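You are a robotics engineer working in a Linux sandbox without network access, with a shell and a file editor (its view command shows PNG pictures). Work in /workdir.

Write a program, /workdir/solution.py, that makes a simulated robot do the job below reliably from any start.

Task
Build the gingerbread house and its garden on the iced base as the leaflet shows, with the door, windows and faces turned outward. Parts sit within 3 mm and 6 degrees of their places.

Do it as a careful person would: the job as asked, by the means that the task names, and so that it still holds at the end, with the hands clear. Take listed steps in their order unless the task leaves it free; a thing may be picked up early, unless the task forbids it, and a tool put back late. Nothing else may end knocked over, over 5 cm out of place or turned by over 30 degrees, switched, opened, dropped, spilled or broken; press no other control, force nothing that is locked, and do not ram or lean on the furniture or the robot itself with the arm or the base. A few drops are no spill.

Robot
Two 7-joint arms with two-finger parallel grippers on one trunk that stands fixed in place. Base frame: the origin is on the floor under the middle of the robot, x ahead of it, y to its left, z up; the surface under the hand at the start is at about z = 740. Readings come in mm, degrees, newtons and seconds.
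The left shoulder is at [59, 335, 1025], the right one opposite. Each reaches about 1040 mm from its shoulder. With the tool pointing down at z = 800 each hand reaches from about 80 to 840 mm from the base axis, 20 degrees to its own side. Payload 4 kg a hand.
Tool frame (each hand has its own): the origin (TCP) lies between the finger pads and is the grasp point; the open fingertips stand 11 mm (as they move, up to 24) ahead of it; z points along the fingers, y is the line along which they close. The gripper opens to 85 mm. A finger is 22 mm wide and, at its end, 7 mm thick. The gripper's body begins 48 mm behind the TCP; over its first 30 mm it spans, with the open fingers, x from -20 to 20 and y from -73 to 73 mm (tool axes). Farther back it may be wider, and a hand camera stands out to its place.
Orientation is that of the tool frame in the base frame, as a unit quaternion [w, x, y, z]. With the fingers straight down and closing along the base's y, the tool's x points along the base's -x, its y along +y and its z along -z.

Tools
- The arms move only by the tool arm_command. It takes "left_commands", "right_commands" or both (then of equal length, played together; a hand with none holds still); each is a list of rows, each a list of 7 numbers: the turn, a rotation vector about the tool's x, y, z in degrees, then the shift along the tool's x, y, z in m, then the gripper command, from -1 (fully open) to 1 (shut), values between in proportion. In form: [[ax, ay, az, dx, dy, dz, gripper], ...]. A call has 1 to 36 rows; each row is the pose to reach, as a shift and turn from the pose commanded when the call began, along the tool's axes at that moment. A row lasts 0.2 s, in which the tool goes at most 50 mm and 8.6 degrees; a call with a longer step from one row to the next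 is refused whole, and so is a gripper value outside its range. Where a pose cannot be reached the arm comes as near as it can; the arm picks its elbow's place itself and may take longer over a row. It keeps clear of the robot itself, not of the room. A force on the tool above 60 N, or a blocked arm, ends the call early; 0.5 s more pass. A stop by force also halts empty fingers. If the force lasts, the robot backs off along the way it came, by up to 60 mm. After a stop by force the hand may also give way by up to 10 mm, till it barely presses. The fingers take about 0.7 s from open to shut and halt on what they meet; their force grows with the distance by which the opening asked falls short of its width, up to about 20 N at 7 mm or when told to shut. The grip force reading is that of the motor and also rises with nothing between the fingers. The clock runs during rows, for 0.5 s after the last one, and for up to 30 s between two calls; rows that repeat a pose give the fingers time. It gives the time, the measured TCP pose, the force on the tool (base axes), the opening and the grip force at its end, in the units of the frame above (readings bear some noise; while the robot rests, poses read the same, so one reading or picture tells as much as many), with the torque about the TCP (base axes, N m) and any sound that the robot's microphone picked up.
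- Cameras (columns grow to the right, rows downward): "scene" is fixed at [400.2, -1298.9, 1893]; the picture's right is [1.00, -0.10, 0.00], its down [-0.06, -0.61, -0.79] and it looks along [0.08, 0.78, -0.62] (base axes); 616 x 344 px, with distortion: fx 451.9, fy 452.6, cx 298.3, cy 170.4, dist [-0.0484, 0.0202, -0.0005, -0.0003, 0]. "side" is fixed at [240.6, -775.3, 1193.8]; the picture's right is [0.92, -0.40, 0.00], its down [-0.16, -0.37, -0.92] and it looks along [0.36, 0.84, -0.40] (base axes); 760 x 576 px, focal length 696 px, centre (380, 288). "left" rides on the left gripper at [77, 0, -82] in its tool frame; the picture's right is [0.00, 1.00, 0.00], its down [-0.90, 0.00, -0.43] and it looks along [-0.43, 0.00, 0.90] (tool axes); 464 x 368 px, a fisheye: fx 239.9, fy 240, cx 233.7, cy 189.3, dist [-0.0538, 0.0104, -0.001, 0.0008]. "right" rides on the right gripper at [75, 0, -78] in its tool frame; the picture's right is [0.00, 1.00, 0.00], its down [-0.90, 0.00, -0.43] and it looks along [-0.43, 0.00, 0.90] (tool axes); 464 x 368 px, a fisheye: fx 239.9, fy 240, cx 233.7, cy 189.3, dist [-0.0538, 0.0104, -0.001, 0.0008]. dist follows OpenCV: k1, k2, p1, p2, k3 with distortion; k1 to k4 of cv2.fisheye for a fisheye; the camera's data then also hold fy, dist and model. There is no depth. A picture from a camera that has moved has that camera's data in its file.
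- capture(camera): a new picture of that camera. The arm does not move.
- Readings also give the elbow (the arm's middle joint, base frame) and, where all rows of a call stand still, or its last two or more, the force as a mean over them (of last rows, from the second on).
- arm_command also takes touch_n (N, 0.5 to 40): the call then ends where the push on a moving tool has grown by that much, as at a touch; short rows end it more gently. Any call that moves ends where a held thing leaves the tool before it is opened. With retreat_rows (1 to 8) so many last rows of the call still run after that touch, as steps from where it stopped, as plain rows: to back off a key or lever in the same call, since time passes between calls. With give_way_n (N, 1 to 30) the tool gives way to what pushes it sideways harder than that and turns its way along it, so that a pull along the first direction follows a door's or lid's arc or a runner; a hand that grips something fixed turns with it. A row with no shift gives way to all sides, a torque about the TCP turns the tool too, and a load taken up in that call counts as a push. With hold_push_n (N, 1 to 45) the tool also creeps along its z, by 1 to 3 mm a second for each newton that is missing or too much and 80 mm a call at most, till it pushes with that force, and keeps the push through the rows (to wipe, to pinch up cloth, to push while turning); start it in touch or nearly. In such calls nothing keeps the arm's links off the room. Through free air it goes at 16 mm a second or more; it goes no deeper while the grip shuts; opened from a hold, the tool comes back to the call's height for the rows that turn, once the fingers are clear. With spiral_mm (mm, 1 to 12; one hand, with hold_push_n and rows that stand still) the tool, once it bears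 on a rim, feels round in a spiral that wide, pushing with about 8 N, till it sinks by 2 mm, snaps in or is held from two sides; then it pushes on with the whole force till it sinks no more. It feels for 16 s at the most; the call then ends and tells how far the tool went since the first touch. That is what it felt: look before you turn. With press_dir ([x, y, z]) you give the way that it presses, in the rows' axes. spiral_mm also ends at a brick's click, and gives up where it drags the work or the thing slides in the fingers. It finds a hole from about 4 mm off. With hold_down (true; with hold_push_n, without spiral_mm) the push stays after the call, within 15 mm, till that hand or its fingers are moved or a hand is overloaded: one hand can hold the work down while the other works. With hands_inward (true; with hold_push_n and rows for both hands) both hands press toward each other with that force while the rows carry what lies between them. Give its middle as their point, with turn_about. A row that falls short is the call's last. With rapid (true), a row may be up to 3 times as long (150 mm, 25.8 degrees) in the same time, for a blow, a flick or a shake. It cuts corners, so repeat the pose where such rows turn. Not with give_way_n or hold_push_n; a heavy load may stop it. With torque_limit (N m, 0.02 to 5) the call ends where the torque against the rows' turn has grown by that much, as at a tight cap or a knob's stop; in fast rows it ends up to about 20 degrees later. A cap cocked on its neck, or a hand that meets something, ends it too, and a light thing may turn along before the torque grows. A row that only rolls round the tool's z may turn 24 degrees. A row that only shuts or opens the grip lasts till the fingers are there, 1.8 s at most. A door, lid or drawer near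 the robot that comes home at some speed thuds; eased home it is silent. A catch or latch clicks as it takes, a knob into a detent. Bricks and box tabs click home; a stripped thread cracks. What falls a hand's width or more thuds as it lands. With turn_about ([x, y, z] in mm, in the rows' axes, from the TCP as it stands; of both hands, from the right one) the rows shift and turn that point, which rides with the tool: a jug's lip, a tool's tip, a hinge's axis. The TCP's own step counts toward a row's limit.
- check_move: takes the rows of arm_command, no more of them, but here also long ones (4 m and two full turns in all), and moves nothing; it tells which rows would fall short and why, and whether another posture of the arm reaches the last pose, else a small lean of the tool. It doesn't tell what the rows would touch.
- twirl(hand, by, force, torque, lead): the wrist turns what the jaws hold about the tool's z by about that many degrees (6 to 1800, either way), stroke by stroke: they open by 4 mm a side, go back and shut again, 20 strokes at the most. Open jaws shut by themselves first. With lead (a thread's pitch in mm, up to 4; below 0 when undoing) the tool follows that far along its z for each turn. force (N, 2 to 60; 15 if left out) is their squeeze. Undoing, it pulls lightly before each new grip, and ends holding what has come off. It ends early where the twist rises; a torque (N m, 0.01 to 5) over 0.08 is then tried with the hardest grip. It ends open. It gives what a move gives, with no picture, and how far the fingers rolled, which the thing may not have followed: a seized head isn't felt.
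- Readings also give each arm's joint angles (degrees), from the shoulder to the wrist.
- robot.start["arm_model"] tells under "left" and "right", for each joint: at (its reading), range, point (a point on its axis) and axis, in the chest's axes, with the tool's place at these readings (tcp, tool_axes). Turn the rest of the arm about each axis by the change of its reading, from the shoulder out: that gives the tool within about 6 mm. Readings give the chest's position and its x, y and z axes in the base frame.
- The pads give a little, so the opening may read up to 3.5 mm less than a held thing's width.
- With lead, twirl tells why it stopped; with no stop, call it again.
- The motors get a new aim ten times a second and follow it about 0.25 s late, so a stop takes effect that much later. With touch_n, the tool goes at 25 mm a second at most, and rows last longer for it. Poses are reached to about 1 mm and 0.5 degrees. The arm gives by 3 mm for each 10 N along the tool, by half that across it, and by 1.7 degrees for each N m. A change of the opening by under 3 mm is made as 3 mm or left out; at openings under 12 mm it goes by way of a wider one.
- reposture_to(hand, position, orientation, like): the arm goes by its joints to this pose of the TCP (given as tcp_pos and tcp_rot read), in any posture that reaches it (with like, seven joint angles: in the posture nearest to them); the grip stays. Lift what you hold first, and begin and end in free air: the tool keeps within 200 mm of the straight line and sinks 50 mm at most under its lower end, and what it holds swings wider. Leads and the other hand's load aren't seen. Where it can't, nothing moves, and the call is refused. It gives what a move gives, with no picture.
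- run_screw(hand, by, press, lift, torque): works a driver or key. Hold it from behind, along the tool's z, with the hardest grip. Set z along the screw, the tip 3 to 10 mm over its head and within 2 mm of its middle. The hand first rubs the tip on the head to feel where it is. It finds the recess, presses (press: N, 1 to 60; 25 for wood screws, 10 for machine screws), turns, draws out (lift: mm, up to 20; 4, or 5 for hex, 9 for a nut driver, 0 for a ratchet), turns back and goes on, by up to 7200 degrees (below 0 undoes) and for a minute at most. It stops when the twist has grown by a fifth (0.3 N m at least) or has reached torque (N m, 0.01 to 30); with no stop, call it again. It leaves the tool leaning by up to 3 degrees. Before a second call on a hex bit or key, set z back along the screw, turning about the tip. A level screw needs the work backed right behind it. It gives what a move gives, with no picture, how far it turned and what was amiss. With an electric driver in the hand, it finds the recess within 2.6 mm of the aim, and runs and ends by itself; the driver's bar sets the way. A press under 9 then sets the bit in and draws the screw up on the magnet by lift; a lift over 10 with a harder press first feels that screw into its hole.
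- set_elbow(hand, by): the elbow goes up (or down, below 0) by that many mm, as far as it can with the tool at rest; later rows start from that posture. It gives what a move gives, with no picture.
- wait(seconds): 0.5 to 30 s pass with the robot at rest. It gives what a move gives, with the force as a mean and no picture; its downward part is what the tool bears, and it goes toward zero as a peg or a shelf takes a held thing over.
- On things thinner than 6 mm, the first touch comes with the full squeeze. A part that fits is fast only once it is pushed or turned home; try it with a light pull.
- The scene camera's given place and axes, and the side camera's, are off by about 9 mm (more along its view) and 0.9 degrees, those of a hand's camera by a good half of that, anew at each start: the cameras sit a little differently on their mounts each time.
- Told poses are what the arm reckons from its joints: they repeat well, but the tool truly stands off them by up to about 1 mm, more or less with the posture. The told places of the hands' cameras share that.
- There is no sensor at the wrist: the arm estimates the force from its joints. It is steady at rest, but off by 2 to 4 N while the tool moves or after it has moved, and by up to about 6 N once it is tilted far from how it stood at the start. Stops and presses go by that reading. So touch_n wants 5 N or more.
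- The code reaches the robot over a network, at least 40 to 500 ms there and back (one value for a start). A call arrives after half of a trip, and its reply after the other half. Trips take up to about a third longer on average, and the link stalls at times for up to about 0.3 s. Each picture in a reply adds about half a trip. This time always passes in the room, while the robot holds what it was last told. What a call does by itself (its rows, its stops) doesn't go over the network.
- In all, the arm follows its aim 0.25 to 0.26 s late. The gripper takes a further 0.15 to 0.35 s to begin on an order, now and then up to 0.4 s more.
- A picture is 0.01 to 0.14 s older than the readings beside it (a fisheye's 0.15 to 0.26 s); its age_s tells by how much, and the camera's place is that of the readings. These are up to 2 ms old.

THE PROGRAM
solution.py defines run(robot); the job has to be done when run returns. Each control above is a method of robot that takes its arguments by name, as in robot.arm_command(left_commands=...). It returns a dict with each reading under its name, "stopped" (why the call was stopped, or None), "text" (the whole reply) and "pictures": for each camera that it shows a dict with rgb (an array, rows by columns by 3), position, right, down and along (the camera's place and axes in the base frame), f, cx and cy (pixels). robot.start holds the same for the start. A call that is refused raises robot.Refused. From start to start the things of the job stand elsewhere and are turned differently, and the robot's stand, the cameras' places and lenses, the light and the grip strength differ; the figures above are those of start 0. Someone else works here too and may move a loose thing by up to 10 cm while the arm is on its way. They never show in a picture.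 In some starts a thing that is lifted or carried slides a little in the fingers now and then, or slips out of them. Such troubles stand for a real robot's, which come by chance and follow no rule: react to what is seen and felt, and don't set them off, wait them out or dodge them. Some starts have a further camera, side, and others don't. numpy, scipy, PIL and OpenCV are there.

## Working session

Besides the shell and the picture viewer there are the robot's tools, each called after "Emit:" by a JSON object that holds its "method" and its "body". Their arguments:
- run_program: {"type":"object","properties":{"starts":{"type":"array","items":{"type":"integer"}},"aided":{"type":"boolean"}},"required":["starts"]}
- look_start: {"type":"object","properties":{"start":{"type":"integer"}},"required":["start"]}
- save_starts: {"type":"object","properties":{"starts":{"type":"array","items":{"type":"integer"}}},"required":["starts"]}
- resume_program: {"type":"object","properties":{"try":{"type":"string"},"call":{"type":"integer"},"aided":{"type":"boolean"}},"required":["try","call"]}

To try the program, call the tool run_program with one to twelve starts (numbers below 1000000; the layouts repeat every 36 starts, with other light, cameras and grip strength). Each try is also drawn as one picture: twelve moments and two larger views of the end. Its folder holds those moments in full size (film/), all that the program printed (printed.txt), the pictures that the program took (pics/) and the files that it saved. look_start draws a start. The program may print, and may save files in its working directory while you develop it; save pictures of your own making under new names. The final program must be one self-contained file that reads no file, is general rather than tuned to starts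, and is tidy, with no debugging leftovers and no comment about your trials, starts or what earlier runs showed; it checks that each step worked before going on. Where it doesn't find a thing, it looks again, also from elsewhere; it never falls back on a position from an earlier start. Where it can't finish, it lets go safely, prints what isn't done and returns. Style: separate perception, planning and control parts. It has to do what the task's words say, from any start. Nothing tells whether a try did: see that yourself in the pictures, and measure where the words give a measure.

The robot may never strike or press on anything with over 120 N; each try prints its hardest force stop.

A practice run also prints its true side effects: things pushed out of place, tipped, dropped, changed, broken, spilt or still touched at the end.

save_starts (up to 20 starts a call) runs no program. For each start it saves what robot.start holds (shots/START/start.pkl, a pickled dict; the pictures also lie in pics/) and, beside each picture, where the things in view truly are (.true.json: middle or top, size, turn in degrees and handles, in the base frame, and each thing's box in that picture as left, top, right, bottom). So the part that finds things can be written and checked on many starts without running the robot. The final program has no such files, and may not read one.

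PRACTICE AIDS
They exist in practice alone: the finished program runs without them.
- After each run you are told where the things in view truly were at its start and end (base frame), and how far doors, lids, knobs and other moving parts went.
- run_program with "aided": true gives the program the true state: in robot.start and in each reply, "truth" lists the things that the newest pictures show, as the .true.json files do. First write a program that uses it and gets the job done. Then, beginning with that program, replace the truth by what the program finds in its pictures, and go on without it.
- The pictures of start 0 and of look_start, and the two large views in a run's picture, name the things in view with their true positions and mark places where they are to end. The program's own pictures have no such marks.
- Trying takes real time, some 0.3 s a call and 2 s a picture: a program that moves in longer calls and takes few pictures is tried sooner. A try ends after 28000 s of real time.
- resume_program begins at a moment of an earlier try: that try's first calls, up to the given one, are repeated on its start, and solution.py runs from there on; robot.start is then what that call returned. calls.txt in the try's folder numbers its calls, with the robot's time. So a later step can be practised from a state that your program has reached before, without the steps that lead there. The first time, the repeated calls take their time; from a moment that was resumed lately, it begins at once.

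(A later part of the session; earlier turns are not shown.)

```bash
cd /workdir && cat src/3_perception.py
```

```text
# =====================================================================================
# Perception
# =====================================================================================

WORK_AREA = ((200.0, 960.0), (-660.0, 660.0))

# How far a thing may be from where it is thought to be, along and about its axes
FLAT = (6, 6, 0.02, 0.01, 0.01, 1.5)
STEADY = (0.12, 0.12, 0.01, 0.01, 0.01, 0.03)
IN_SLOT = (0.7, 0.7, 0.2, 4, 0.2, 0.6)
IN_HAND = (4, 1.5, 4, 0.5, 4, 0.5)
SIDEWAYS = (0.01, 2, 0.01, 0.4, 0.01, 0.3)
LET_GO = (2, 2, 2, 3, 2, 2)

# How things look from above: size, colours, colours beside them, headings to try, further turns that look alike
FOOTPRINTS = {BASE: (BASE_SIZE, WHITE, GREY | TAN, range(0, 180, 5), (0, 180)),
              RACK: (RACK_SIZE, TAN, PALE, range(0, 180, 5), (0, 90, 180, 270)),
              ROOF: (ROOF_SIZE, BROWN | RED, GREY, range(0, 180, 5), (0, 180)),
              LEAFLET: (LEAFLET_FOOT, WHITE, GREY, range(-120, -55, 5), (0,))}


def in_work_area(point):
    return all(low < value < high for value, (low, high) in zip(point, WORK_AREA))


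def classify(rgb, table_colour):
    """The colour class of every pixel, judged against the colour of the table."""
    level = np.log((rgb + 3) / (table_colour + 3))
    warm, yellow, light = level[..., 0] - level[..., 1], level[..., 1] - level[..., 2], level[..., 1]
    rules = [((warm < -0.18) & (yellow > 0.1), GREEN),
             ((warm > 0.13) & (yellow < 0.4 * warm) & (level[..., 0] > -1.0), RED),
             ((warm > 0.37) | ((warm > 0.27) & (light < -0.9)), BROWN),
             (light < -0.85, DARK),
             ((warm > 0.13) & (yellow > 0.2), TAN),
             (light > 0.22, WHITE)]
    return np.select(*zip(*rules), GREY).astype(np.uint8)


class Calibration:
    """How one arm's joints and its camera stand off from what the robot tells."""

    SIGMA = np.r_[[5.0] * 3, [0.6] * 3, [0.1] * 7]

    def __init__(self, arm_model, chest):
        self.model, self.chest = arm_model, chest
        self.values = np.zeros(13)
        self.table_colour = None

    def joint_axes(self, angles):
        """A point on each joint's axis and its direction, in the base frame."""
        pose, points, axes = self.chest, [], []
        for point, axis, at, angle in zip(self.model["point"], self.model["axis"], self.model["at"], angles):
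            points.append(apply(pose, point))
            axes.append(pose[:3, :3] @ unit(axis))
            pose = turned(pose, axes[-1] * (angle - at), points[-1])
        return np.array(points), np.array(axes)

    def bend(self, joints):
        """The motion that takes a told pose of the hand to the true one."""
        points, axes = joints
        turns = self.values[6:, None] * axes
        return from_step(np.r_[np.cross(points, np.radians(turns)).sum(0), turns.sum(0)])


class View:
    """One picture of a hand's camera, with the solids of the hands that may stand in it."""

    def __init__(self, picture, calibration, angles, hands):
        self.calibration, self.joints = calibration, calibration.joint_axes(angles)
        axes = Rotation.from_matrix(np.array([picture[k] for k in ("right", "down", "along")]).T)
        self.told = make_pose(axes.as_matrix(), picture["position"])
        self.focal = np.array([picture["f"], picture.get("fy", picture["f"])])
        self.centre = np.array([picture["cx"], picture["cy"]])
        self.distortion = np.array(picture["dist"][:4], float)
        self.rgb, self.hands = np.asarray(picture["rgb"], np.float32), hands
        self.update()
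        if calibration.table_colour is None:
            calibration.table_colour = self.table_colour()
        self.labels = classify(cv2.GaussianBlur(self.rgb, (3, 3), 0.6), calibration.table_colour)

    def update(self, correction=np.eye(4)):
        """Takes up the arm's newest calibration."""
        self.pose = correction @ self.calibration.bend(self.joints) @ self.told @ from_step(self.calibration.values[:6])
        self.eye = self.pose[:3, 3]

    def project(self, points):
        local = (points - self.eye) @ self.pose[:3, :3]
        radius = np.hypot(local[..., 0], local[..., 1]) + 1e-9
        angle = np.arctan2(radius, local[..., 2])
        bent = angle * np.polyval(np.r_[self.distortion[::-1], 1], angle ** 2)
        return local[..., :2] * (bent / radius)[..., None] * self.focal + self.centre

    def rays(self, pixels):
        flat = (pixels - self.centre) / self.focal
        bent = angle = norm(flat, axis=-1, keepdims=True) + 1e-9
        for _ in range(6):
            angle = bent / np.polyval(np.r_[self.distortion[::-1], 1], angle ** 2)
        return np.concatenate([flat / bent * np.sin(angle), np.cos(angle)], -1) @ self.pose[:3, :3].T

    def at_height(self, pixels, z):
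        rays = self.rays(pixels)
        return self.eye + rays * ((z - self.eye[2]) / rays[..., 2])[..., None]

    def shows(self, pixels, margin=5):
        size = np.array(self.rgb.shape[1::-1])
        inside = (pixels > margin).all(-1) & (pixels < size - 1 - margin).all(-1)
        return inside & (norm(pixels - self.centre, axis=-1) < self.focal[0] * 0.98 - margin)

    def sample(self, image, pixels, mode=cv2.INTER_NEAREST):
        pixels = np.clip(pixels, -1e3, 1e4).astype(np.float32)
        return cv2.remap(image, pixels[..., 0], pixels[..., 1], mode)

    def labels_at(self, points):
        """The colour class in which a grid of points appears; 0 outside the picture."""
        pixels = self.project(points)
        return self.sample(self.labels, pixels) * self.shows(pixels)

    def table_colour(self):
        pixels = self.project(plan_grid(((280, 700), (-450, 450)), 8, TABLE_Z))
        colours = self.sample(self.rgb, pixels)[self.shows(pixels)]
        colours = colours[(np.ptp(colours, axis=1) < 0.2 * colours.max(1)) & (colours.min(1) > 70)]
        return np.median(colours[colours[:, 1] <= np.percentile(colours[:, 1], 70)], axis=0)

    def first_hits(self, things, rays):
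        return first_hits(solids_of(things) + self.hands, self.eye, rays)

    def visible(self, features, things):
        """Those of the features that this picture should show clearly."""
        point, tangent, _, first, second = features.vectors.transpose(1, 0, 2)
        sight = unit(self.eye - point)
        facing = np.where(features.codes[:, 0] == OUTLINE, dot(first, sight) * dot(second, sight) < 0, dot(first, sight) > 0.3)
        keep = facing & (np.abs(dot(tangent, sight)) < 0.97) & self.shows(self.project(point))
        features, sight = features[keep], sight[keep]
        point, tangent, outward, first, _ = features.vectors.transpose(1, 0, 2)
        outline = features.codes[:, 0] == OUTLINE
        across = unit(np.cross(tangent, sight))
        across *= np.sign(dot(across, outward))[:, None]
        features.vectors[outline, 2] = across[outline]
        pixel_size = norm(self.eye - point, axis=1, keepdims=True) / self.focal[0]
        probes = point + np.where(outline[:, None], 2.5 * pixel_size * across, 0.5 * first)
        entry, behind = self.first_hits(things, probes - self.eye)
        return features[(entry > 0.998) & ~(outline & (behind > 0) & (behind & ~features.codes[:, 2] > 0))]

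    def match(self, features, radius):
        """Looks across each feature for its change of colour.

        Gives which were found, how many pixels off, and how that offset grows with a shift and a
        turn (about the origin of the base frame) of the feature.
        """
        point, tangent, outward = features.vectors.transpose(1, 0, 2)[:3]
        pixel = self.project(point)
        slopes = np.stack([self.project(point + 0.1 * axis) - pixel for axis in np.eye(3)], -1) / 0.1
        normal = unit(np.einsum("nij,nj->ni", slopes, tangent))[:, ::-1] * [1, -1]
        normal *= np.sign(dot(normal, np.einsum("nij,nj->ni", slopes, outward)))[:, None]
        gradient = np.einsum("ni,nij->nj", normal, slopes)
        offsets = np.arange(-radius - 5, radius + 5.1, 0.5)
        line = pixel[:, None] + normal[:, None] * offsets[:, None]
        colours, labels = self.sample(self.rgb, line, cv2.INTER_LINEAR), self.sample(self.labels, line)
        near = np.exp(-(offsets[10:-10] / radius) ** 2)
        found, offset = find_edges(colours, labels, features.codes, near)
        lines = features.codes[:, 0] == LINE
        found[lines], offset[lines] = find_lines(colours[lines], labels[lines], features.codes[lines], near)
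        return found, offset / 2 + offsets[0], np.c_[gradient, np.radians(np.cross(point, gradient))]


def window(profiles, shift):
    """The searched part of profiles that have ten spare samples at each end, moved by some samples."""
    return profiles[:, 10 + shift:profiles.shape[1] - 10 + shift]


def around(profiles, best, reach):
    return profiles[np.arange(len(best))[:, None], best[:, None] + np.arange(-reach, reach + 1)]


def find_edges(colours, labels, codes, weight):
    """In each profile, the step from the inside colours to the outside colours, to a fraction of a sample."""
    inside, outside = labels & codes[:, 1:2] > 0, labels & codes[:, 2:3] > 0
    fits = (sum(window(inside, -k) * 1 for k in range(2, 7)) >= 2) & (sum(window(outside, k) * 1 for k in range(2, 7)) >= 3)
    strength = fits * norm(window(colours, 2) - window(colours, -2), axis=2) * weight
    best = strength.argmax(1) + 10
    part = around(colours, best, 5)
    start, step = part[:, :2].mean(1), part[:, -2:].mean(1) - part[:, :2].mean(1)
    share = np.clip(dot(part - start[:, None], step[:, None]) / (dot(step, step)[:, None] + 1), 0, 1)
    return (strength.max(1) > 4) & (norm(step, axis=1) > 15), best + 5.5 - share.sum(1)


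def find_lines(colours, labels, codes, weight):
    """In each profile, the middle of a light line on the outside colours."""
    blue, outside = colours[..., 2], labels & codes[:, 2:3] > 0
    fits = np.all([sum(window(outside, s * k) * 1 for k in range(5, 11)) >= 2 for s in (-1, 1)], axis=0)
    strength = fits * (window(blue, 0) - np.maximum(window(blue, -8), window(blue, 8))) * weight
    best = strength.argmax(1) + 10
    part = around(blue, best, 8)
    part = np.maximum(part - (part.max(1) + part.min(1))[:, None] / 2, 0) + 1e-6
    return strength.max(1) > 10, best + part @ np.arange(-8, 9) / part.sum(1)


def plan_grid(area, spacing, z):
    x, y = np.meshgrid(*(np.arange(a, b, spacing) for a, b in area), indexing="ij")
    return np.stack([x, y, np.full(x.shape, z)], -1).astype(float)


def twist_map(pose):
    """Turns a step in the axes of a pose into a shift and a turn about the base frame's origin."""
    rotation, result = pose[:3, :3], np.zeros((6, 6))
    result[:3, :3] = result[3:, 3:] = rotation
    result[:3, 3:] = np.radians(np.cross(pose[:3, 3], rotation.T).T)
    return result


def solve_robustly(rows, offsets, sigma, so_far, scale):
    """The step that best explains the offsets, outliers aside, for unknowns with a known spread."""
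    rows, known = rows * sigma, so_far / np.maximum(sigma, 1e-9)
    step, weight = np.zeros(len(sigma)), np.ones(len(offsets))
    for width in (4 * scale, 2 * scale, scale, scale):
        weight = 1.5 / (1 + ((offsets - rows @ step) / width) ** 2)
        step = np.linalg.solve((rows.T * weight) @ rows + np.eye(len(sigma)), (rows.T * weight) @ offsets - known)
    return step * sigma


class Fit:
    """The motion that brings a model onto a picture, and the share of its features that then agree."""

    def __init__(self, change=np.eye(4), step=np.zeros(6), hits=0, count=0):
        self.change, self.step, self.hits, self.count = change, step, hits, count
        self.score = hits / max(count, 20)


class Scene:
    """What is known of the things on the table."""

    def __init__(self):
        self.things = {}

    def __getitem__(self, name):
        return self.things[name]

    def __iter__(self):
        return iter(self.things.values())

    def add(self, thing):
        self.things[thing.name] = thing
        return thing

    def copy(self):
        scene = Scene()
        for thing in self:
            scene.add(Thing(thing.name, thing.model, thing.pose)).put(thing.pose, scene.things.get(getattr(thing.parent, "name", None)))
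        return scene

    def family(self, thing):
        return [thing] + [other for other in self if other.parent is thing]

    def cloud(self, without=()):
        return np.vstack([np.zeros((0, 3))] + [apply(t.pose, t.model.cloud) for t in self if t not in without])

    def fit(self, views, thing, sigma, radii, about=None, start=np.eye(4), members=None):
        """Fits a thing with all that stands on it, without changing it.

        sigma is the expected error along and about the axes of the pose 'about'; radii are the
        search widths in pixels; start is a motion to try first.
        """
        local, sigma = thing.local, np.array(sigma, float)
        about = start @ (thing.pose if about is None else about)
        members = members or self.family(thing)
        things = list(dict.fromkeys(list(self) + members))
        total, change, seen = np.zeros(6), start, None
        for k, radius in enumerate(list(radii) + [2]):
            if seen is None or k == len(radii) - 1:
                thing.correct(change)
                features = sum((t.model.features.moved(t.pose) for t in members), Features())
                seen = [(view, view.visible(features, things).moved(inverse(change))) for view in views]
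                seen = [(view, chosen) for view, chosen in seen if len(chosen)]
                thing.local = local
                if not seen:
                    return Fit()
            found, offsets, rows = map(np.concatenate, zip(*(v.match(f.moved(change), radius) for v, f in seen)))
            if k == len(radii):
                return Fit(change, total, int((found & (np.abs(offsets) < 1.2)).sum()), len(found))
            total += solve_robustly(rows[found] @ twist_map(about), offsets[found], sigma, total, max(0.6, radius / 5))
            change = about @ from_step(total) @ inverse(about) @ start


def calibrate(views, scene, level):
    """Finds the errors of the arms and their cameras, and the base's pose, from pictures of its slots."""
    base = scene["base"]
    owners = list(dict.fromkeys(view.calibration for view in views))
    sigma = np.concatenate([[20.0, 20.0, 0.02, 0.01, 0.01, 5.0] if level else [20.0] * 3 + [5.0] * 3]
                           + [Calibration.SIGMA] * len(owners))
    origin = frame(*base.pose[:2, 3], TABLE_Z + BASE_SIZE[2], rz=heading(base.pose)) if level else base.pose
    total = np.zeros(6)
    # Each picture is matched on its own first, so that large errors cannot mislead the common fit.
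    guides = [scene.fit([view], base, (8, 8, 8, 1, 1, 2), (12, 6, 3)).change @ base.pose for view in views]
    for radius in (3, 3, 2, 2):
        base.put(origin @ from_step(total), None)
        all_rows, all_offsets, counts = [], [], []
        for view, guide in zip(views, guides or [base.pose] * len(views)):
            seen = view.visible(SLOTS.features.moved(guide), list(scene)[1:])
            found, offsets, rows = view.match(seen, radius) if len(seen) else (np.zeros(0, bool), np.zeros(0), np.zeros((0, 6)))
            rows, offsets = rows[found], offsets[found]
            offsets = offsets + rows @ to_step(guide @ inverse(base.pose))
            points, axes = view.joints
            column = 6 + 13 * owners.index(view.calibration)
            full = np.zeros((len(rows), len(sigma)))
            full[:, :6] = rows @ twist_map(origin)
            full[:, column:column + 6] = -rows @ twist_map(view.pose)
            full[:, column + 6:column + 13] = -rows @ np.c_[np.radians(np.cross(points, axes)), axes].T
            all_rows.append(full), all_offsets.append(offsets), counts.append(len(seen))
        so_far = np.concatenate([total] + [owner.values for owner in owners])
        step = solve_robustly(np.vstack(all_rows), np.concatenate(all_offsets), sigma, so_far, 5.0 if guides else 0.6)
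        total, guides = total + step[:6], None
        for k, owner in enumerate(owners):
            owner.values = owner.values + step[6 + 13 * k:19 + 13 * k]
        for view in views:
            view.update()
    base.put(origin @ from_step(total), None)
    return [float((np.abs(offsets) < 0.8).sum()) / max(count, 20) for offsets, count in zip(all_offsets, counts)]


def find_rectangles(view, size, wanted, unwanted, angles):
    """Poses of the likeliest level rectangles of a colour."""
    spacing = 4.0
    grid = plan_grid(WORK_AREA, spacing, TABLE_Z + size[2])
    labels = view.labels_at(grid)
    evidence = (labels & wanted > 0).astype(np.float32) - (labels & unwanted > 0)
    half = int(math.hypot(*size[:2]) / 2 / spacing) + 6
    x, y = np.mgrid[-half:half + 1, -half:half + 1] * spacing
    scores = []
    for angle in angles:
        c, s = direction(angle)[:2]
        beyond = np.maximum(np.abs(c * x + s * y) - size[0] / 2, np.abs(c * y - s * x) - size[1] / 2)
        inside, ring = beyond < 0, (beyond >= 0) & (beyond < 18)
        kernel = (inside / inside.sum() - 0.6 * ring / ring.sum()).astype(np.float32)
        scores.append(cv2.filter2D(evidence, -1, kernel, borderType=cv2.BORDER_CONSTANT))
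    best, turn, poses = np.max(scores, axis=0), np.argmax(scores, axis=0), []
    while len(poses) < 8 and best.max() > 0.45:
        cell = np.unravel_index(best.argmax(), best.shape)
        poses.append(frame(*grid[cell], rz=angles[turn[cell]]))
        best[norm(grid - grid[cell], axis=2) < max(min(size[:2]) * 0.9, 80)] = 0
    return poses


def locate(scene, views, thing):
    """Searches the pictures for a thing on the table, and moves it there. Tells whether it was found."""
    *footprint, turns = FOOTPRINTS[thing.model]
    others = scene.cloud(without=scene.family(thing))
    sigma = {BASE: (15, 15, 6, 3, 3, 5), LEAFLET: (15, 15, 0.1, 0.1, 0.1, 3)}.get(thing.model, (15, 15, 4, 0.7, 0.7, 5))
    fits = []
    for view in views:
        for pose in find_rectangles(view, *footprint):
            if (norm(others - pose[:3, 3], axis=1) > 30).all():
                starts = (on_table(thing.model, pose @ frame(rz=turn)) @ inverse(thing.pose) for turn in turns)
                fits += [scene.fit([view], thing, sigma, (10, 5, 3, 2), start=start) for start in starts]
    best = max(fits, key=lambda fit: fit.hits / (fit.count + 100), default=Fit())
    if best.hits >= 40 and best.score > 0.5:
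        thing.correct(best.change)
        return True
    return False


def confirm(scene, views, thing):
    """Refits a thing that lies on the table. Tells whether it is about where it was thought to be."""
    members = [member for member in scene.family(thing) if member.model not in (CANE, STICK)]
    fit = scene.fit(views, thing, FLAT, (10, 5, 3, 2), None, on_table(thing.model, thing.pose) @ inverse(thing.pose), members)
    if fit.score > 0.5:
        thing.correct(fit.change)
    return fit.score > 0.5


def register(scene, view):
    """Lines a picture up with the base's slots, or follows a base that has slid a little. False if it is not there."""
    base = scene["base"]
    tight, loose = (scene.fit([view], base, sigma, radii, members=[Thing("slots", SLOTS, np.eye(4), base)])
                    for sigma, radii in ((STEADY, (2, 2)), (FLAT, (12, 6, 3, 2))))
    if loose.score > 0.5 and loose.hits > 1.3 * tight.hits + 15:
        base.correct(loose.change)
        return True
    view.update(inverse(tight.change))
    return tight.count < 40 or tight.score > 0.3


def measure(scene, view, part, sigma, about=None):
    """Refits a part. Tells whether it was seen."""
    fit = scene.fit([view], part, sigma, (10, 6, 3, 2), about)
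    if fit.score > 0.4:
        part.correct(fit.change)
        if part.model is STICK:
            part.put(align_stick(view, part.pose), part.parent)
    return fit.score > 0.4


def measure_edge_on(scene, view, part, tool):
    """Finds how a cookie has slid in its plane between the fingers, from where its brown ends in the picture."""
    fan = view.eye + np.array([(-math.sin(angle), 0, math.cos(angle)) for angle in np.arange(-0.3, 1.3, 0.002)]) @ tool[:3, :3].T * 140
    flat = apply(inverse(part.pose), fan) * (1, 0, 1)
    rays = apply(part.pose, np.r_[flat - (0, 1, 0), flat + (0, 1, 0)]) - view.eye
    labels, own = view.labels_at(view.eye + rays[None])[0], BROWN | GREEN
    behind, colours = view.first_hits([thing for thing in scene if thing is not part], rays)
    evidence = ((labels & own > 0) & (colours & own == 0)) * 1.0 - (labels & PALE > 0)

    def worth(slide):
        covered = first_hits(solids_of([part]), view.eye - part.pose[:3, :3] @ slide, rays)[0] < behind
        return evidence[covered].sum() - np.abs(slide) @ (1.5, 0, 1.5)

    best = max(itertools.product(np.arange(-8, 8.1, 0.5), [0], (-8, -4, 0)), key=worth)
    part.put(part.pose @ frame(*best), part.parent)


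def red_streaks(scene, view):
    """For each straight red streak that no known thing explains: its length and the pixels at its two ends."""
    red = cv2.morphologyEx(np.uint8(view.labels == RED), cv2.MORPH_CLOSE, np.ones((3, 3)))
    count, blobs = cv2.connectedComponents(red)
    things = [thing for thing in scene if thing.model not in (BASE, STICK)]
    for k in range(1, count):
        pixels = np.argwhere(blobs == k)[:, ::-1].astype(float)
        pixels = pixels[view.shows(pixels) & (view.rays(pixels)[:, 2] < -0.4)]
        if len(pixels) >= 20 and np.isfinite(view.first_hits(things, view.rays(pixels))[0]).mean() < 0.4:
            points = view.at_height(pixels, TABLE_Z + 10)
            middle = points.mean(0)
            axes = np.linalg.svd(points - middle, full_matrices=False)[2]
            along, across = axes[:2] @ (points - middle).T
            if across.std() < min(8.0, np.ptp(along) / 5) and in_work_area(middle):
                yield np.ptp(along), view.project(middle + np.outer([along.min(), along.max()], axes[0]))


def resting_heights(base, ends):
    """The heights of a stick's ends as it lies on the table, on the base or against its edge."""
    shares = np.linspace(0, 1, 51)
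    points = apply(inverse(base.pose), ends[0] + np.outer(shares, ends[1] - ends[0]))
    over = shares[(np.abs(points[:, :2]) < np.array(BASE_SIZE[:2]) / 2 - 3).all(1)]
    if len(over) < 3 or over.min() <= 0.5 <= over.max():
        rise = np.full(2, len(over) >= 3)
    else:
        rise = np.array([0, 1 / over.min()] if over.min() > 0.5 else [1 / (1 - over.max()), 0])
    return TABLE_Z + STICK_RADIUS + BASE_SIZE[2] * rise


def align_stick(view, pose):
    """The stick's pose, moved along itself to where its red ends sharply; its other end may fade to white."""
    shifts, half, eye = np.arange(-30, 30, 0.25), STICK_LENGTH / 2, apply(inverse(pose), view.eye)
    drop = np.zeros(len(shifts))
    for end, step, across in itertools.product((-1, 1), (-3, -2, -1, 1, 2, 3), range(-6, 7, 2)):
        outline = half + STICK_RADIUS * abs(eye[0] - end * half) / norm(eye[1:])
        line = np.outer(shifts + end * (outline + step), (1, 0, 0)) + (0, across, 0)
        red, green, blue = view.sample(view.rgb, view.project(apply(pose, line))[None], cv2.INTER_LINEAR)[0].T
        drop -= np.sign(step) * np.maximum(red - green - 2 * np.abs(green - blue), 0)
    return pose @ frame(shifts[drop.argmax()])


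def stick_axis(pose, share=1.0, count=15):
    return apply(pose, np.outer(np.linspace(-share, share, count), (STICK_LENGTH / 2, 0, 0)))


def lies_on_stick(base):
    return slant(base.pose) > 0.8


def find_stick_end(scene, views):
    """The pose of the stick under the base, with its x toward the end that shows; None if no end does."""
    base, found = scene["base"], []
    for view in views:
        for length, pixels in red_streaks(scene, view):
            ends = view.at_height(pixels, TABLE_Z + STICK_RADIUS)
            inner, outer = sorted(ends, key=lambda end: margin(BASE, base.pose, end[None]))
            pose = along_line(outer - unit(outer - inner) * STICK_LENGTH / 2, outer - inner)
            if margin(BASE, base.pose, stick_axis(pose)) < 0 < margin(BASE, base.pose, outer[None]) and view.shows(view.project(outer), 15):
                found.append((norm(view.eye - outer) / length, pose))
    return min(found, key=lambda entry: entry[0], default=(0, None))[1]


def find_stick(scene, views):
    """The pose of the stick from the nearest picture that shows all of it lying, or None."""
    found, things = [], [thing for thing in scene if thing.model not in (BASE, STICK)]
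    for view in views:
        for length, pixels in red_streaks(scene, view):
            if 0.62 < length / STICK_LENGTH < 1.25:
                ends = view.at_height(pixels, TABLE_Z + 13)
                for _ in range(3):
                    ends = view.at_height(view.project(ends), resting_heights(scene["base"], ends))
                    pose = align_stick(view, along_line(ends.mean(0), ends[1] - ends[0]))
                    ends = stick_axis(pose, count=2)
                axis = stick_axis(pose, 1.06)
                if view.shows(view.project(axis)).all() and (view.first_hits(things, axis - view.eye)[0] > 1).all():
                    found.append((norm(view.eye - pose[:3, 3]), pose))
    return min(found, key=lambda entry: entry[0], default=(0, None))[1]
```

```bash
cd /workdir && cat src/4_planning.py
```

```text
# =====================================================================================
# Planning
# =====================================================================================

SHOULDERS = {"left": np.array([59.0, 335.0, 1025.0]), "right": np.array([59.0, -335.0, 1025.0])}
UPPER_ARM, FOREARM, WRIST = 421.0, 314.5, 309.5
MAX_REACH, MAX_TWIST = 726.0, 162.0
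FINGERS_DOWN = frame(ry=180)
NEAR_EDGE = 275.0       # nothing is moved nearer to the robot than this, lest it leave the table
STICK_ROOM = 85.0       # the stick can be picked up beside the house from this distance to the base
HOVER = 10.0     # how far a held part stays from everything while it is lined up


class Trouble(Exception):
    """A step did not work or cannot be done."""


def forearm(side, point, axis):
    """The forearm's direction and the wrist's distance from the shoulder, for a TCP and a tool axis."""
    reach = point - WRIST * axis - SHOULDERS[side]
    line, distance = unit(reach), np.clip(norm(reach, axis=-1, keepdims=True), 200.0, 733.0)
    along = (UPPER_ARM ** 2 - FOREARM ** 2 + distance ** 2) / (2 * distance)
    across = unit(np.cross(UP, line))
    elbow = unit(np.cross(line, across) + across * (0.3 if side == "left" else -0.3))
    return unit(line * (distance - along) - elbow * np.sqrt(UPPER_ARM ** 2 - along ** 2)), norm(reach, axis=-1)


def tool_pose(side, point, axis, twist_angle):
    """The pose with this TCP and tool axis in which the last joint stands at about this angle."""
    y = unit(np.cross(axis, forearm(side, point, axis)[0]))
    return make_pose(np.c_[np.cross(y, axis), y, axis], point) @ frame(rz=twist_angle)


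def posture(side, poses):
    """For tool poses: the wrist's distance from the shoulder, its bend and its twist."""
    x, y, axis, point = np.moveaxis(poses[..., :3, :], -1, 0)
    arm, distance = forearm(side, point, axis)
    bend = np.arccos(np.clip(dot(arm, axis), -1, 1))
    return distance, np.degrees(bend), np.degrees(np.arctan2(-dot(arm, y), dot(arm, x)))


def twist(side, poses):
    return posture(side, poses)[2]


def strain(side, poses):
    """How near the arm is to its limits in tool poses; over 1 is out of reach."""
    distance, bend, turn = posture(side, poses)
    near_trunk = np.maximum(420 - poses[..., 0, 3] + WRIST * poses[..., 0, 2], 0) / 220
    return np.max(np.abs([(distance - 540) / (MAX_REACH - 540), (bend - 62) / 50, turn / MAX_TWIST, near_trunk]), axis=0)


def within_reach(side, pose, pivot, limit=MAX_REACH):
    """The pose, leaned about a point toward the shoulder as far as the arm's length needs."""
    for _ in range(8):
        wrist = pose[:3, 3] - WRIST * pose[:3, 2]
        excess = norm(wrist - SHOULDERS[side]) - limit
        if excess < 0.1:
            break
        axis = np.cross(unit(wrist - SHOULDERS[side]), wrist - pivot)
        pose = turned(pose, unit(axis) * min(math.degrees(excess / norm(axis)), 10.0), pivot)
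    return pose


def gaze(side, target, distance, twist_angle, tilt=(0.0, 0.0, 0.0)):
    """A tool pose that points down at a target from a distance, so that its camera has it in clear view."""
    axis = unit(0.15 * unit(target - SHOULDERS[side]) - UP + tilt)
    leaned = within_reach(side, tool_pose(side, target - axis * distance, axis, 0.0), target, 700.0)
    return tool_pose(side, leaned[:3, 3], leaned[:3, 2], twist_angle)


def clearance(boxes, pose, cloud):
    """The distance of boxes, given in the frame of a pose, from the table and from a cloud of points."""
    free = (np.minimum(boxes[:, 0] * pose[2, :3], boxes[:, 1] * pose[2, :3]).sum(1) + pose[2, 3]).min() - TABLE_Z
    free, points = min(free, 20.0), pose[:3, :3].T @ (cloud - pose[:3, 3]).T
    points = points[:, ((points > boxes.min((0, 1))[:, None] - 20) & (points < boxes.max((0, 1))[:, None] + 20)).all(0)]
    beyond = np.maximum(np.maximum(boxes[:, 0, :, None] - points, points - boxes[:, 1, :, None]), 0)
    return min(free, math.sqrt((beyond ** 2).sum(1).min(initial=np.inf)))


def route(side, start, start_twist, end, openings, load, cloud):
    """Poses from start to end that keep the hand and its load clear. A load goes no higher than it has to."""
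    boxes, turn = np.r_[finger_boxes(min(openings)), hand_boxes(max(openings))], twist(side, end) - start_twist
    pivot = UP * fingertip(min(openings)) if load is None else load.local[:3, 3]

    def room(pose):
        free = clearance(boxes, pose, cloud)
        return free if load is None else min(free, clearance(load.model.bounds[None], pose @ load.local, cloud))

    ends = [(pose[:3, 3], room(pose)) for pose in (start, end)]

    @functools.cache
    def station(share, z):
        """The pose at a share of the way and a height, and whether it is too near to something."""
        axis, point = (start + (end - start) * share)[:3, 2:].T
        pose = tool_pose(side, np.r_[point[:2], z], unit(axis), start_twist + turn * share)
        pose = within_reach(side, pose, apply(pose, pivot), MAX_REACH + 3)
        return pose, room(pose) < min([18.0] + [0.7 * free - 0.5 + 0.2 * norm(pose[:3, 3] - at) for at, free in ends])

    length = norm((end - start)[:2, 3]) + 1.5 * abs(turn) + 100 * norm((end - start)[:3, 2])
    shares = np.linspace(0, 1, 2 + int(length / 12))
    heights = np.interp(shares, (0, 1), (start[2, 3], end[2, 3]))
    if load:
        heights[1:-1] = heights.min() + 20
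    for _ in range(45):
        heights = np.max(heights - length * np.abs(shares - shares[:, None]), axis=1)
        poses, tight = zip(*map(station, shares, heights))
        if not any(tight):
            return [*poses, end]
        heights += 8 * np.array(tight)
    raise Trouble("no clear way for the %s hand" % side)


def viewpoints(scene, side, twist_now, part):
    """Poses from which a hand's camera sees a part face on, the best first and each from another side."""
    target = apply(part.pose, part.model.middle)
    normal = part.pose[:3, 2] if part.model in (ROOF, STICK) else part.pose[:3, 1]
    cloud, others = scene.cloud(), solids_of([thing for thing in scene if thing is not part])
    axes = [-direction(turn) * direction(tilt)[1] - UP * direction(tilt)[0] for turn in range(0, 360, 30) for tilt in (10, 28)]
    poses = np.array([tool_pose(side, target - axis * distance, axis, angle)
                      for axis in axes for distance in (110, 150) for angle in range(-135, 136, 45)])
    poses = poses[strain(side, poses) < 0.95]
    eyes, points = poses[:, :3, :3] @ CAMERA + poses[:, :3, 3], apply(part.pose, part.model.cloud[::5])
    seen = (first_hits(others, eye, points - eye)[0] > 0.99 for eye in eyes)
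    worth = (np.abs(unit(eyes - target) @ normal) * [share.mean() for share in seen]
             - norm(eyes - target, axis=1) / 1000 - np.abs(twist(side, poses) - twist_now) / 1500)
    taken = []
    for k in np.argsort(-worth):
        if all(norm(eyes[k] - eye) > 110 for eye in taken) and clearance(hand_boxes(85), poses[k], cloud) >= 20:
            taken.append(eyes[k])
            yield poses[k]


class Hold:
    """A way to hold a thing: the tool's pose in the thing's frame and the openings that go with it.

    The open hand comes and goes along the thing's z, or along its own axis if 'axial'.
    """

    def __init__(self, anchor, depth, width, squeezed, play, cost, leans=(0,), axial=False):
        self.tool = anchor @ FINGERS_DOWN @ frame(z=depth - fingertip(width))
        self.way_out = anchor[:3, 2] if axial else UP
        self.width, self.squeezed, self.cost, self.leans = width, squeezed, cost, np.array(leans)
        self.wide, self.loose, self.by_faces = width + 2 * play, width + play, width == 7


def face_hold(anchor, cost):
    """A cookie by its faces. It breaks in a harder grip, and it may be leaned in its slot for reach."""
    return Hold(anchor, 12, 7, 6.4, 8, cost, (0, -3, 3, -6, 6))


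def cookie_holds(*anchors):
    """With the hand tilted in the cookie's plane."""
    return [face_hold(frame(x, 0, z, ry=tilt) @ frame(rz=flip), abs(tilt) / 35 + abs(x) / 12)
            for x, z in anchors for tilt in (0, -12, 12, -24, 24, -35, 35) for flip in (0, 180)]


def peg_holds():
    """A gable by one of its pegs, which lets the hand lean far out of its plane."""
    x, z = on_slope(31, 2)
    return [Hold(frame(rz=turn) @ frame(x, 0, z, ry=PITCH) @ frame(rx=tilt, z=abs(tilt) / 16) @ frame(rz=flip), 0, 18, 17.2, 6, 5,
                 axial=True)
            for turn in (0, 180) for tilt in (-24, -14, 14, 24) for flip in (-90, 90)]


def branch_holds():
    """By the branches on one side, which leaves room for the forked tree."""
    return [face_hold(frame(rz=turn) @ frame(7 + direction(tilt) @ (11, 12, 0), 0, 60 - tilt / 4, ry=tilt) @ frame(rz=flip), tilt / 35)
            for turn in (0, 180) for tilt in (0, 12, 24, 35) for flip in (0, 180)]


def tip_holds():
    """A tree by the tips of its top branches, which lets the hand lean far out of its plane."""
    return [Hold(frame(z=57, rx=tilt) @ frame(rz=turn), 10, 41, 39.6, 6, 4 + abs(tilt) / 35)
            for tilt in (-15, 15, -25, 25, -35, 35) for turn in (-90, 90)]


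def knob_holds():
    """By the knob, with the lowest corner of the fingers just clear of the roof."""
    return [Hold(frame(z=8 + np.abs(direction(tilt)) @ (12, 11, 0), ry=tilt, rz=turn), 12, 19.2, 17.8, 8, abs(tilt) / 40)
            for turn in range(0, 360, 30) for tilt in (0, -14, 14, -27, 27, -40, 40)]


def cane_holds():
    """Across the hook, which keeps the hand slim toward the house."""
    return [Hold(frame(10.7, shift, 56 - abs(tilt) / 9, rx=tilt) @ frame(rz=turn), 12, 29, 24.5, 6,
                 abs(tilt) / 35 + abs(shift) / 12)
            for shift in (0, -6, 6) for tilt in (0, -12, 12, -24, 24, -35, 35) for turn in (-90, 90)]


def stick_holds(*spots):
    """From above, with the lowest corner of the fingers just under the stick's axis."""
    return [Hold(frame(x + 7 * np.sign(tilt), 0, 11 * abs(direction(tilt)[1]) - 3.4, ry=tilt) @ frame(rz=flip),
                 0, 10, 7.2, 7, abs(tilt) / 20 + abs(x) / 20)
            for x in spots for tilt in (0, -12, 12, -24, 24) for flip in (0, 180)]


HOLDS = {DOOR_GABLE: cookie_holds((0, 103)) + peg_holds(), WINDOW_GABLE: cookie_holds((0, 103)) + peg_holds(),
         WALL: cookie_holds((0, 62)), FENCE: cookie_holds((0, 24), (-12, 24), (12, 24), (-24, 24), (24, 24)),
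         MAN: cookie_holds((0, 57)), SNOWMAN: cookie_holds((0, 47)), FORKED_TREE: cookie_holds((0, 58)) + tip_holds(),
         POINTED_TREE: branch_holds() + tip_holds(), ROOF: knob_holds(), CANE: cane_holds(),
         STICK: stick_holds(0, -25, 25, -50, 50)}


class Place:
    """Where a part belongs: its equally good poses, and its way there along its own z.

    The part is clear of all at 'depth' above its seat, meets what guides it at 'entry', and is let
    go at 'release' from its seat, after a sideways move of 'snug' along its x. 'guides' names the
    places of the parts that it has to fit.
    """

    def __init__(self, name, model, poses, depth=TAB_DEPTH, entry=TAB_DEPTH, guides=(), release=np.eye(4), snug=0.0):
        self.name, self.model, self.poses, self.release = name, model, poses, release
        self.depth, self.entry, self.guides, self.snug = depth, entry, guides, snug


def leaflet_steps():
    """The places on the base in the order of the leaflet; those in one list take parts that are alike."""
    house, gables = frame(HOUSE_X, np.mean(GABLE_Y)), ("door gable", "window gable")
    slot = {name: frame(*centre) for name, centre in GARDEN_SLOTS.items()}
    x, z = on_slope(ROOF_SIZE[0] / 2 + 0.5, 0)
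    ridge = house @ frame(z=APEX + STICK_RADIUS / direction(90 - PITCH)[0])
    sides = (("right", 0), ("left", 180))
    return [[Place("door gable", DOOR_GABLE, [frame(HOUSE_X, GABLE_Y[0])])],
            [Place("window gable", WINDOW_GABLE, [frame(HOUSE_X, GABLE_Y[1], rz=180)])],
            [Place(name + " wall", WALL, [house @ frame(rz=turn) @ frame(50, rz=90)], 80, 40, gables) for name, turn in sides],
            [Place(name + " roof", ROOF, [house @ frame(rz=turn) @ frame(x, 0, z, ry=PITCH)], 14, 12, gables, frame(z=0.5))
             for name, turn in sides],
            [Place("gingerbread man", MAN, [slot["gingerbread man"]])],
            [Place("snowman", SNOWMAN, [slot["snowman"]])],
            [Place("forked tree", FORKED_TREE, [slot["forked tree"]])],
            [Place("peppermint stick", STICK, [ridge @ frame(rz=turn) for turn in (-90, 90)], 10, 3, (), frame(z=1.0))],
            [Place(name + " fence", FENCE, [slot[name + " fence"]]) for name, _ in sides],
            [Place(name + " cane", CANE, [frame(x, CANE_Y, rz=turn)], release=frame(z=2.5, ry=-2), snug=1.2)
             for (name, turn), x in zip(sides, CANE_X[::-1])],
            [Place("pointed tree", POINTED_TREE, [slot["forked tree"] @ frame(rz=turn) for turn in (-90, 90)],
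                   76, 40, ("forked tree",))]]


def guided(goal, model, guides):
    """The goal, shifted as the parts that it has to fit (pairs of a true and a planned pose) stand off."""
    shifts = []
    for true, planned in guides:
        crossing = apply(inverse(planned) @ goal, model.middle) * (1, 0, 1)
        shifts.append((apply(true, crossing) - apply(planned, crossing)) * (1, 1, 0))
    return shifted(goal, np.clip(np.mean(shifts, axis=0), -2, 2)) if shifts else goal


def strain_cost(side, tools, limit=1.0):
    """The cost of reaching each of some groups of tool poses; infinite beyond the limit."""
    worst = strain(side, tools).max(-1)
    return np.where(worst > limit, np.inf, 6 * np.maximum(worst - 0.6, 0) ** 2 + 100 * np.maximum(worst - 0.95, 0))


def crowding_cost(tools, opening, cloud):
    free = min(clearance(hand_boxes(opening), tool, cloud) for tool in tools)
    return max(10 - free, 0) / 5 if free > 0.5 else np.inf


class Pick:
    """The cheapest way for one hand to take a part in one hold."""

    def __init__(self, side, part, hold, cloud):
        self.side, self.part, self.hold, self.cost = side, part, hold, np.inf
        tools = np.array([[self.tool(lean, rise) for rise in (0, TAB_DEPTH + 3)] for lean in hold.leans])
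        costs = hold.cost + 0.25 * np.abs(hold.leans) + strain_cost(side, tools)
        for k in np.argsort(costs):
            if costs[k] < self.cost:
                cost = costs[k] + crowding_cost(tools[k], self.opening(hold.leans[k]), cloud)
                if cost < self.cost:
                    self.cost, self.lean, self.twist = cost, hold.leans[k], twist(side, tools[k, 0])

    def tool(self, lean, rise=0.0):
        start = along_line(*self.part.pose[:3, [3, 0]].T) if len(self.hold.leans) > 1 else self.part.pose
        return start @ frame(rx=lean) @ frame(*self.hold.way_out * rise) @ self.hold.tool

    def opening(self, lean):
        """Wide enough to pass the top of a part that does not yet lean as the hand does."""
        if len(self.hold.leans) == 1:
            return self.hold.wide
        top = apply(inverse(self.tool(lean)) @ self.part.pose, (0, 0, self.part.model.bounds[1, 2]))
        return self.hold.wide + 2 * abs(top[1])


class Plan:
    """A pick, and the pose of a place to which it brings the part."""

    def __init__(self, pick, place, goal):
        self.pick, self.place, self.goal = pick, place, goal
        self.tools = np.array([goal @ place.release @ frame(z=z) @ pick.hold.tool for z in (0, place.depth + HOVER)])
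        self.cost = pick.cost


def picks_for(scene, part):
    """The ways to take a part that touch nothing else."""
    cloud = scene.cloud(without=[part])
    cloud = cloud[norm(cloud - part.pose[:3, 3], axis=1) < 300]
    picks = (Pick(side, part, hold, cloud) for side in SHOULDERS for hold in HOLDS[part.model])
    return [pick for pick in picks if pick.cost < np.inf]


def step_plans(scene, parts, places, origin):
    """The plans for each pair of a part and a place, whose poses are given in the frame 'origin'."""
    plans = {}
    for part in parts:
        cloud, picks = scene.cloud(without=[part]), picks_for(scene, part)
        for place in places:
            near = cloud[norm(cloud - (origin @ place.poses[0])[:3, 3], axis=1) < 300]
            plans[part, place] = [Plan(pick, place, goal) for pick in picks for goal in place.poses]
            for plan in plans[part, place]:
                plan.cost += crowding_cost(origin @ plan.tools, plan.pick.hold.loose, near)
    return plans


def cheapest(plans, origin, limit):
    """The cost of the best of some plans, with the reach at the place, and that plan. 99 stands for none."""
    best = (99.0, None)
    for side in SHOULDERS:
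        own = [plan for plan in plans if plan.pick.side == side and plan.cost < np.inf]
        if own:
            tools = origin @ np.array([plan.tools for plan in own])
            turning = np.abs(twist(side, tools[:, 0]) - [plan.pick.twist for plan in own]) / 400
            costs = strain_cost(side, tools, limit) + turning + [plan.cost for plan in own]
            best = min(best, (costs.min(), own[costs.argmin()]), key=lambda entry: entry[0])
    return best


def pair_up(plans, origin, limit=1.0):
    """Pairs like parts with their places at the least cost. Gives the costs and plans, cheapest first."""
    parts, places = (list(dict.fromkeys(keys)) for keys in zip(*plans))
    best = {pair: cheapest(options, origin, limit) for pair, options in plans.items()}
    pairings = [[best[pair] for pair in zip(order, places)] for order in itertools.permutations(parts)]
    return sorted(min(pairings, key=lambda pairing: sum(cost for cost, _ in pairing)), key=lambda entry: entry[0])


def forecast(scene, steps):
    """The plans of all steps, each made as if those before were done and the base stood free."""
    scene, result = scene.copy(), []
    base = scene["base"]
    base.put(shifted(level(base.pose), (0, 3000, 0)), None)
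    for places in steps:
        parts = [thing for thing in scene if thing.model is places[0].model and thing.parent is not base]
        if places[0].model is not STICK:
            result.append(step_plans(scene, parts, places, base.pose))
        for part, place in zip(parts, places):
            part.put(base.pose @ place.poses[0], base)
    return result


class Push:
    """Two open fingers behind an edge of the base, and the shift by which they slide it."""

    GAP = 7.0

    def __init__(self, side, tool, shift):
        self.side, self.tool, self.shift = side, tool, shift


def base_sides(turn):
    """The size of the base along and across a direction of its own."""
    return BASE_SIZE[:2] if turn % 180 == 0 else BASE_SIZE[1::-1]


def push_tools(base, turn, skew):
    """Tool poses behind the edge that faces away from a side of the base, for a push through its middle at a skew."""
    depth, width = base_sides(turn)
    along = np.clip(-depth / 2 * math.tan(math.radians(skew)), 56 - width / 2, width / 2 - 56)
    edge = base.pose @ frame(rz=turn) @ frame(-depth / 2, along)
    for tilt, flip in itertools.product((0, 12, -12, 24, -24, 35), (0, 180)):
        c, s = direction(tilt)[:2]
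        drop = edge[2, 3] - TABLE_Z - 4 - 11 * abs(s)
        foot = level(edge) @ frame(-Push.GAP - (11 + max(s, 0) * drop) / c, 0, -drop, ry=tilt)
        yield foot @ frame(rz=flip) @ FINGERS_DOWN @ frame(z=-fingertip(85))


def pushes(scene, ignored=(), shove=0.0):
    """The straight pushes of the base that touch nothing else, except that they may shove a loose roof a little."""
    base, everything = scene["base"], scene.cloud(without=ignored)
    around = [thing for thing in scene if thing.parent is None and thing.model not in (BASE, STICK)]
    feet = [apply(thing.pose, thing.model.cloud[thing.model.cloud[:, 2] < 30]) for thing in around]
    needed = [min(margin(BASE, base.pose, foot) - 1, 15) - shove * (thing.model is ROOF) for thing, foot in zip(around, feet)]
    cloud, nearest = scene.cloud(without=scene.family(base) + [scene["peppermint stick"]]), apply(base.pose, BASE.cloud)[:, 0].min()
    for turn, skew in itertools.product(range(0, 360, 90), range(-27, 28, 9)):
        line = direction(heading(base.pose) + turn + skew)
        options = [(strain_cost(side, np.array([tool, shifted(tool, line * 50)])) + slant(tool @ FINGERS_DOWN) / 35, side, tool)
                   for side in SHOULDERS for tool in push_tools(base, turn, skew)
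                   if clearance(hand_boxes(85), tool, everything) > 3]
        cost, side, tool = min(options, key=lambda option: option[0], default=(np.inf, None, None))
        for shift in np.outer(np.arange(12, 200 if cost < np.inf else 0, 12), line):
            pose, hand = shifted(base.pose, shift), shifted(tool, shift + line * Push.GAP)
            if (any(margin(BASE, pose, foot) < need for foot, need in zip(feet, needed)) or nearest + shift[0] < min(nearest, NEAR_EDGE)
                    or strain(side, hand) > 1 or clearance(hand_boxes(85), hand, cloud) < 3):
                break
            yield Push(side, tool, shift)


def reaching_push(scene, steps, ignored=()):
    """The push that best brings the places of some steps within reach; None if they are, or if none helps."""
    plans, origin = forecast(scene, steps), level(scene["base"].pose)

    def cost(shift):
        return sum(cost for step in plans for cost, _ in pair_up(step, shifted(origin, shift), 0.99)) + norm(shift) / 15

    if (now := cost(np.zeros(3))) < 99:
        return None
    push = min(pushes(scene, ignored), key=lambda push: cost(push.shift), default=None)
    return push if push and cost(push.shift) < now - 50 else None


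def stick_margins(scene, shift):
    """How far the stick is from the base at the start, the middle and the end of a shift."""
    stick = stick_axis(scene["peppermint stick"].pose)
    return [margin(BASE, shifted(scene["base"].pose, shift * share), stick) for share in (0, 0.5, 1)]


def freeing_push(scene):
    """A short push of the base away from the stick."""
    return max(pushes(scene), key=lambda push: min(stick_margins(scene, push.shift)[2], 60) - (norm(push.shift) + push.shift[0]) / 8,
               default=None)


def downhill(base):
    return unit(base.pose[:3, 2] * (1, 1, 0))


def baring_push(scene, count):
    """A push that may bare the stick under the base: it rolls out as the base goes downhill, and may stay behind sideways."""
    down = downhill(scene["base"])
    return max(pushes(scene, shove=50.0 * (count > 1)), default=None,
               key=lambda push: push.shift @ down + 0.3 * abs(np.cross(down, push.shift)[2]) - 0.1 * push.shift[0])


def pinning_tools(base):
    """Tool poses in which two open fingers stand on the low edge of the base."""
    turn = max(range(0, 360, 90), key=lambda turn: -direction(heading(base.pose) + turn) @ downhill(base))
    depth, width = base_sides(turn)
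    return [base.pose @ frame(rz=turn) @ frame(10 - depth / 2 - 11 * np.sign(tilt), along, 11 * abs(direction(tilt)[1]), ry=tilt)
            @ frame(rz=flip) @ FINGERS_DOWN @ frame(z=-fingertip(85))
            for along in (56 - width / 2, 0, width / 2 - 56) for tilt in (0, 15, -15) for flip in (0, 180)]


def drawing_out(scene):
    """How one hand can draw the stick from under the base while the other holds the base down; None if it cannot.

    Gives the pick, its shift and the pose of the other hand.
    """
    base, stick = scene["base"], scene["peppermint stick"]
    line, axis, options = stick.pose[:3, 0], stick_axis(stick.pose), [(np.inf, None)]
    shift = line * next(length for length in itertools.count(10, 4) if margin(BASE, base.pose, axis + line * length) > 14)
    cloud, others = scene.cloud(without=[stick]), scene.cloud(without=[stick, base])
    fixed = scene.cloud(without=[thing for thing in scene if thing.model in (BASE, STICK, ROOF)])
    for side, other in itertools.permutations(SHOULDERS):
        for pick in (Pick(side, stick, hold, cloud) for hold in stick_holds(55, 64, 72)):
            if pick.cost < np.inf:
                way = np.array([shifted(pick.tool(0), shift * share) for share in (0.3, 0.6, 1.0)])
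                cost = pick.cost + strain_cost(side, way) + crowding_cost(way, 10, fixed) + min(crowding_cost(way, 10, others), 5)
                hand = np.vstack([apply(pose, hand_model(24).cloud) for pose in (pick.tool(0), way[-1])])
                for pin in pinning_tools(base):
                    crossed = (pin[1, 3] - way[0, 1, 3]) * np.sign(SHOULDERS[side][1])
                    if crossed < 0 and clearance(hand_boxes(85), pin, hand) > 15:
                        pinning = strain_cost(other, pin[None]) + crowding_cost([pin], 85, others) - norm(pin[:3, 3] - way[0, :3, 3]) / 200
                        options.append((cost + pinning, (pick, shift, pin)))
    return min(options, key=lambda option: option[0])[1]


def parking_places(scene, shift):
    """Free spots on the table for the stick, clear of the base's way, the best first."""
    base = scene["base"]
    cloud = np.vstack([scene.cloud(without=[scene["peppermint stick"]])[::2]]
                      + [apply(shifted(base.pose, shift * share), BASE.cloud[::3]) for share in (0.5, 1)])

    def worth(spot):
        from_base = min(margin(BASE, shifted(base.pose, step), stick_axis(spot)) for step in (0, shift))
        return min(margin(STICK, spot, cloud), 45) + min(from_base, STICK_ROOM + 10) - norm(spot[:2, 3] - (480, 0)) / 30

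    spots = [frame(x, y, TABLE_Z + STICK_RADIUS, rz=turn) for x in range(340, 741, 25) for y in range(-400, 401, 40)
             for turn in (0, 45, 90, 135)]
    spots = sorted((spot for spot in spots if stick_axis(spot)[:, 0].min() > NEAR_EDGE + 15), key=worth, reverse=True)
    return [Place("free spot", STICK, [spot, spot @ frame(rz=180)], 20, 3, (), frame(z=0.5)) for spot in spots[:40]]


def parking_plan(scene, shift, picks):
    """The plan that brings the stick to the best free spot with one of some picks, or None."""
    for place in parking_places(scene, shift):
        if plan := cheapest([Plan(pick, place, goal) for pick in picks for goal in place.poses], np.eye(4), 0.95)[1]:
            return plan
    return None
```

```bash
cd /workdir && cat src/5_control.py
```

```text
# =====================================================================================
# Control
# =====================================================================================

TOUCH = 7.0     # N


class Setback(Trouble):
    """A step did not work, but may at another try."""


class Dropped(Setback):
    """A part has left the fingers."""


class Arm:
    """One arm with its gripper and camera. Poses are true ones, that is, corrected by the calibration."""

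    def __init__(self, robot, side, readings):
        self.robot, self.side, self.readings = robot, side, readings
        self.sign = 1 if side == "left" else -1
        chest = make_pose(np.transpose(readings["chest axes"]), readings["chest position"])
        self.calibration = Calibration(readings["arm_model"][side], chest)
        self.aim, self.asked, self.load, self.other = self.told, 85.0, None, None

    def read(self, name):
        return self.readings["%s_%s" % (self.side, name)]

    @property
    def told(self):
        return make_pose(Rotation.from_quat(np.roll(self.read("tcp_rot"), -1)).as_matrix(), self.read("tcp_pos"))

    @property
    def pose(self):
        return self.calibration.bend(self.calibration.joint_axes(self.read("joint angles"))) @ self.told

    @property
    def opening(self):
        return self.read("gripper_width")

    @property
    def hand(self):
        return Thing("hand", hand_model(round(self.opening)), self.pose)

    @property
    def twist(self):
        angle = twist(self.side, self.told)
        return angle + 360 * round((self.sign * self.read("joint angles")[6] - angle) / 360)

    def send(self, steps, **options):
        """One call with these steps from the pose last commanded. Gives why it was stopped, if it was."""
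        rows = [[*map(float, step[3:]), *map(float, step[:3] / 1000), 1 - 2 * self.asked / 85] for step in steps]
        self.readings.update(self.robot.arm_command(**{self.side + "_commands": rows}, **options))
        stopped = self.readings["stopped"]
        self.aim = self.told if stopped else self.aim @ from_step(steps[-1])
        if self.load and self.read("finger_force") < 0.4:
            raise Dropped("the %s slipped out of the hand" % self.unload(None).name)
        return stopped

    def unload(self, support):
        part, self.load = self.load, None
        part.put(part.pose, support)
        return part

    def follow(self, poses, stride=42.0, **options):
        """Moves through poses, by at most 'stride' in a row. Gives why it was stopped, if it was."""
        back = self.told @ inverse(self.pose)
        path = even_steps([self.aim] + [back @ pose for pose in poses], stride, 7.8)
        path.append(path[-1])
        while path:
            steps = (to_step(inverse(self.aim) @ pose) for pose in path[:36])
            steps = list(itertools.takewhile(lambda step: norm(step[3:]) < 165, steps))
            path = path[len(steps):]
            if self.send(steps, **options):
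                return self.readings["stopped"]
        # The commanded pose is not told; it is tracked, and drawn toward the measured one.
        miss = to_step(inverse(self.aim) @ self.told)
        self.aim = self.aim @ from_step(miss * (1.0 if norm(miss) > 4 else 0.3))
        return None

    def shift(self, shifts, stride, **options):
        """Moves by shifts from where the tool is. It is not turned, so it keeps its direction exactly."""
        start = make_pose((self.pose @ inverse(self.told) @ self.aim)[:3, :3], self.pose[:3, 3])
        return self.follow([shifted(start, shift) for shift in shifts], stride, **options)

    def travel(self, pose, scene, opening=None):
        """Goes to a pose on a way that clears the things of the scene."""
        self.asked = self.asked if opening is None else opening
        for _ in range(2):
            cloud = np.r_[scene.cloud(without=[self.load]), apply(self.other.pose, self.other.hand.model.cloud)]
            way = route(self.side, self.pose, self.twist, pose, (self.opening, self.asked), self.load, cloud)
            stopped = self.follow(way, 28.0 if self.load else 42.0)
            if stopped:
                raise Setback("the %s arm was stopped: %s" % (self.side, stopped))
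            if max(gap(self.pose, pose)) < 3:
                return
        raise Setback("the %s arm falls short" % self.side)

    def press(self, force):
        """Creeps along the fingers until they bear with a force, and keeps it until the next move."""
        self.send([np.zeros(6)] * 12, hold_push_n=force, hold_down=True)
        self.aim = self.told

    def grip(self, opening):
        self.asked = opening
        self.send([np.zeros(6)] * 2)

    def grasp(self, hold):
        """Closes the fingers gently; where they stop short, again from wide open. Tells whether they hold something."""
        for attempt in range(5):
            self.grip(hold.squeezed - 0.07 * attempt)
            if self.read("finger_force") > 1.7:
                return True
            self.grip(hold.wide)
        return False

    def look(self):
        picture = self.robot.capture(camera=self.side)["pictures"][self.side]
        fingers = solids_of([self.hand])[:len(finger_boxes(0))]
        return View(picture, self.calibration, self.read("joint angles"), fingers + solids_of([self.other.hand]))
```

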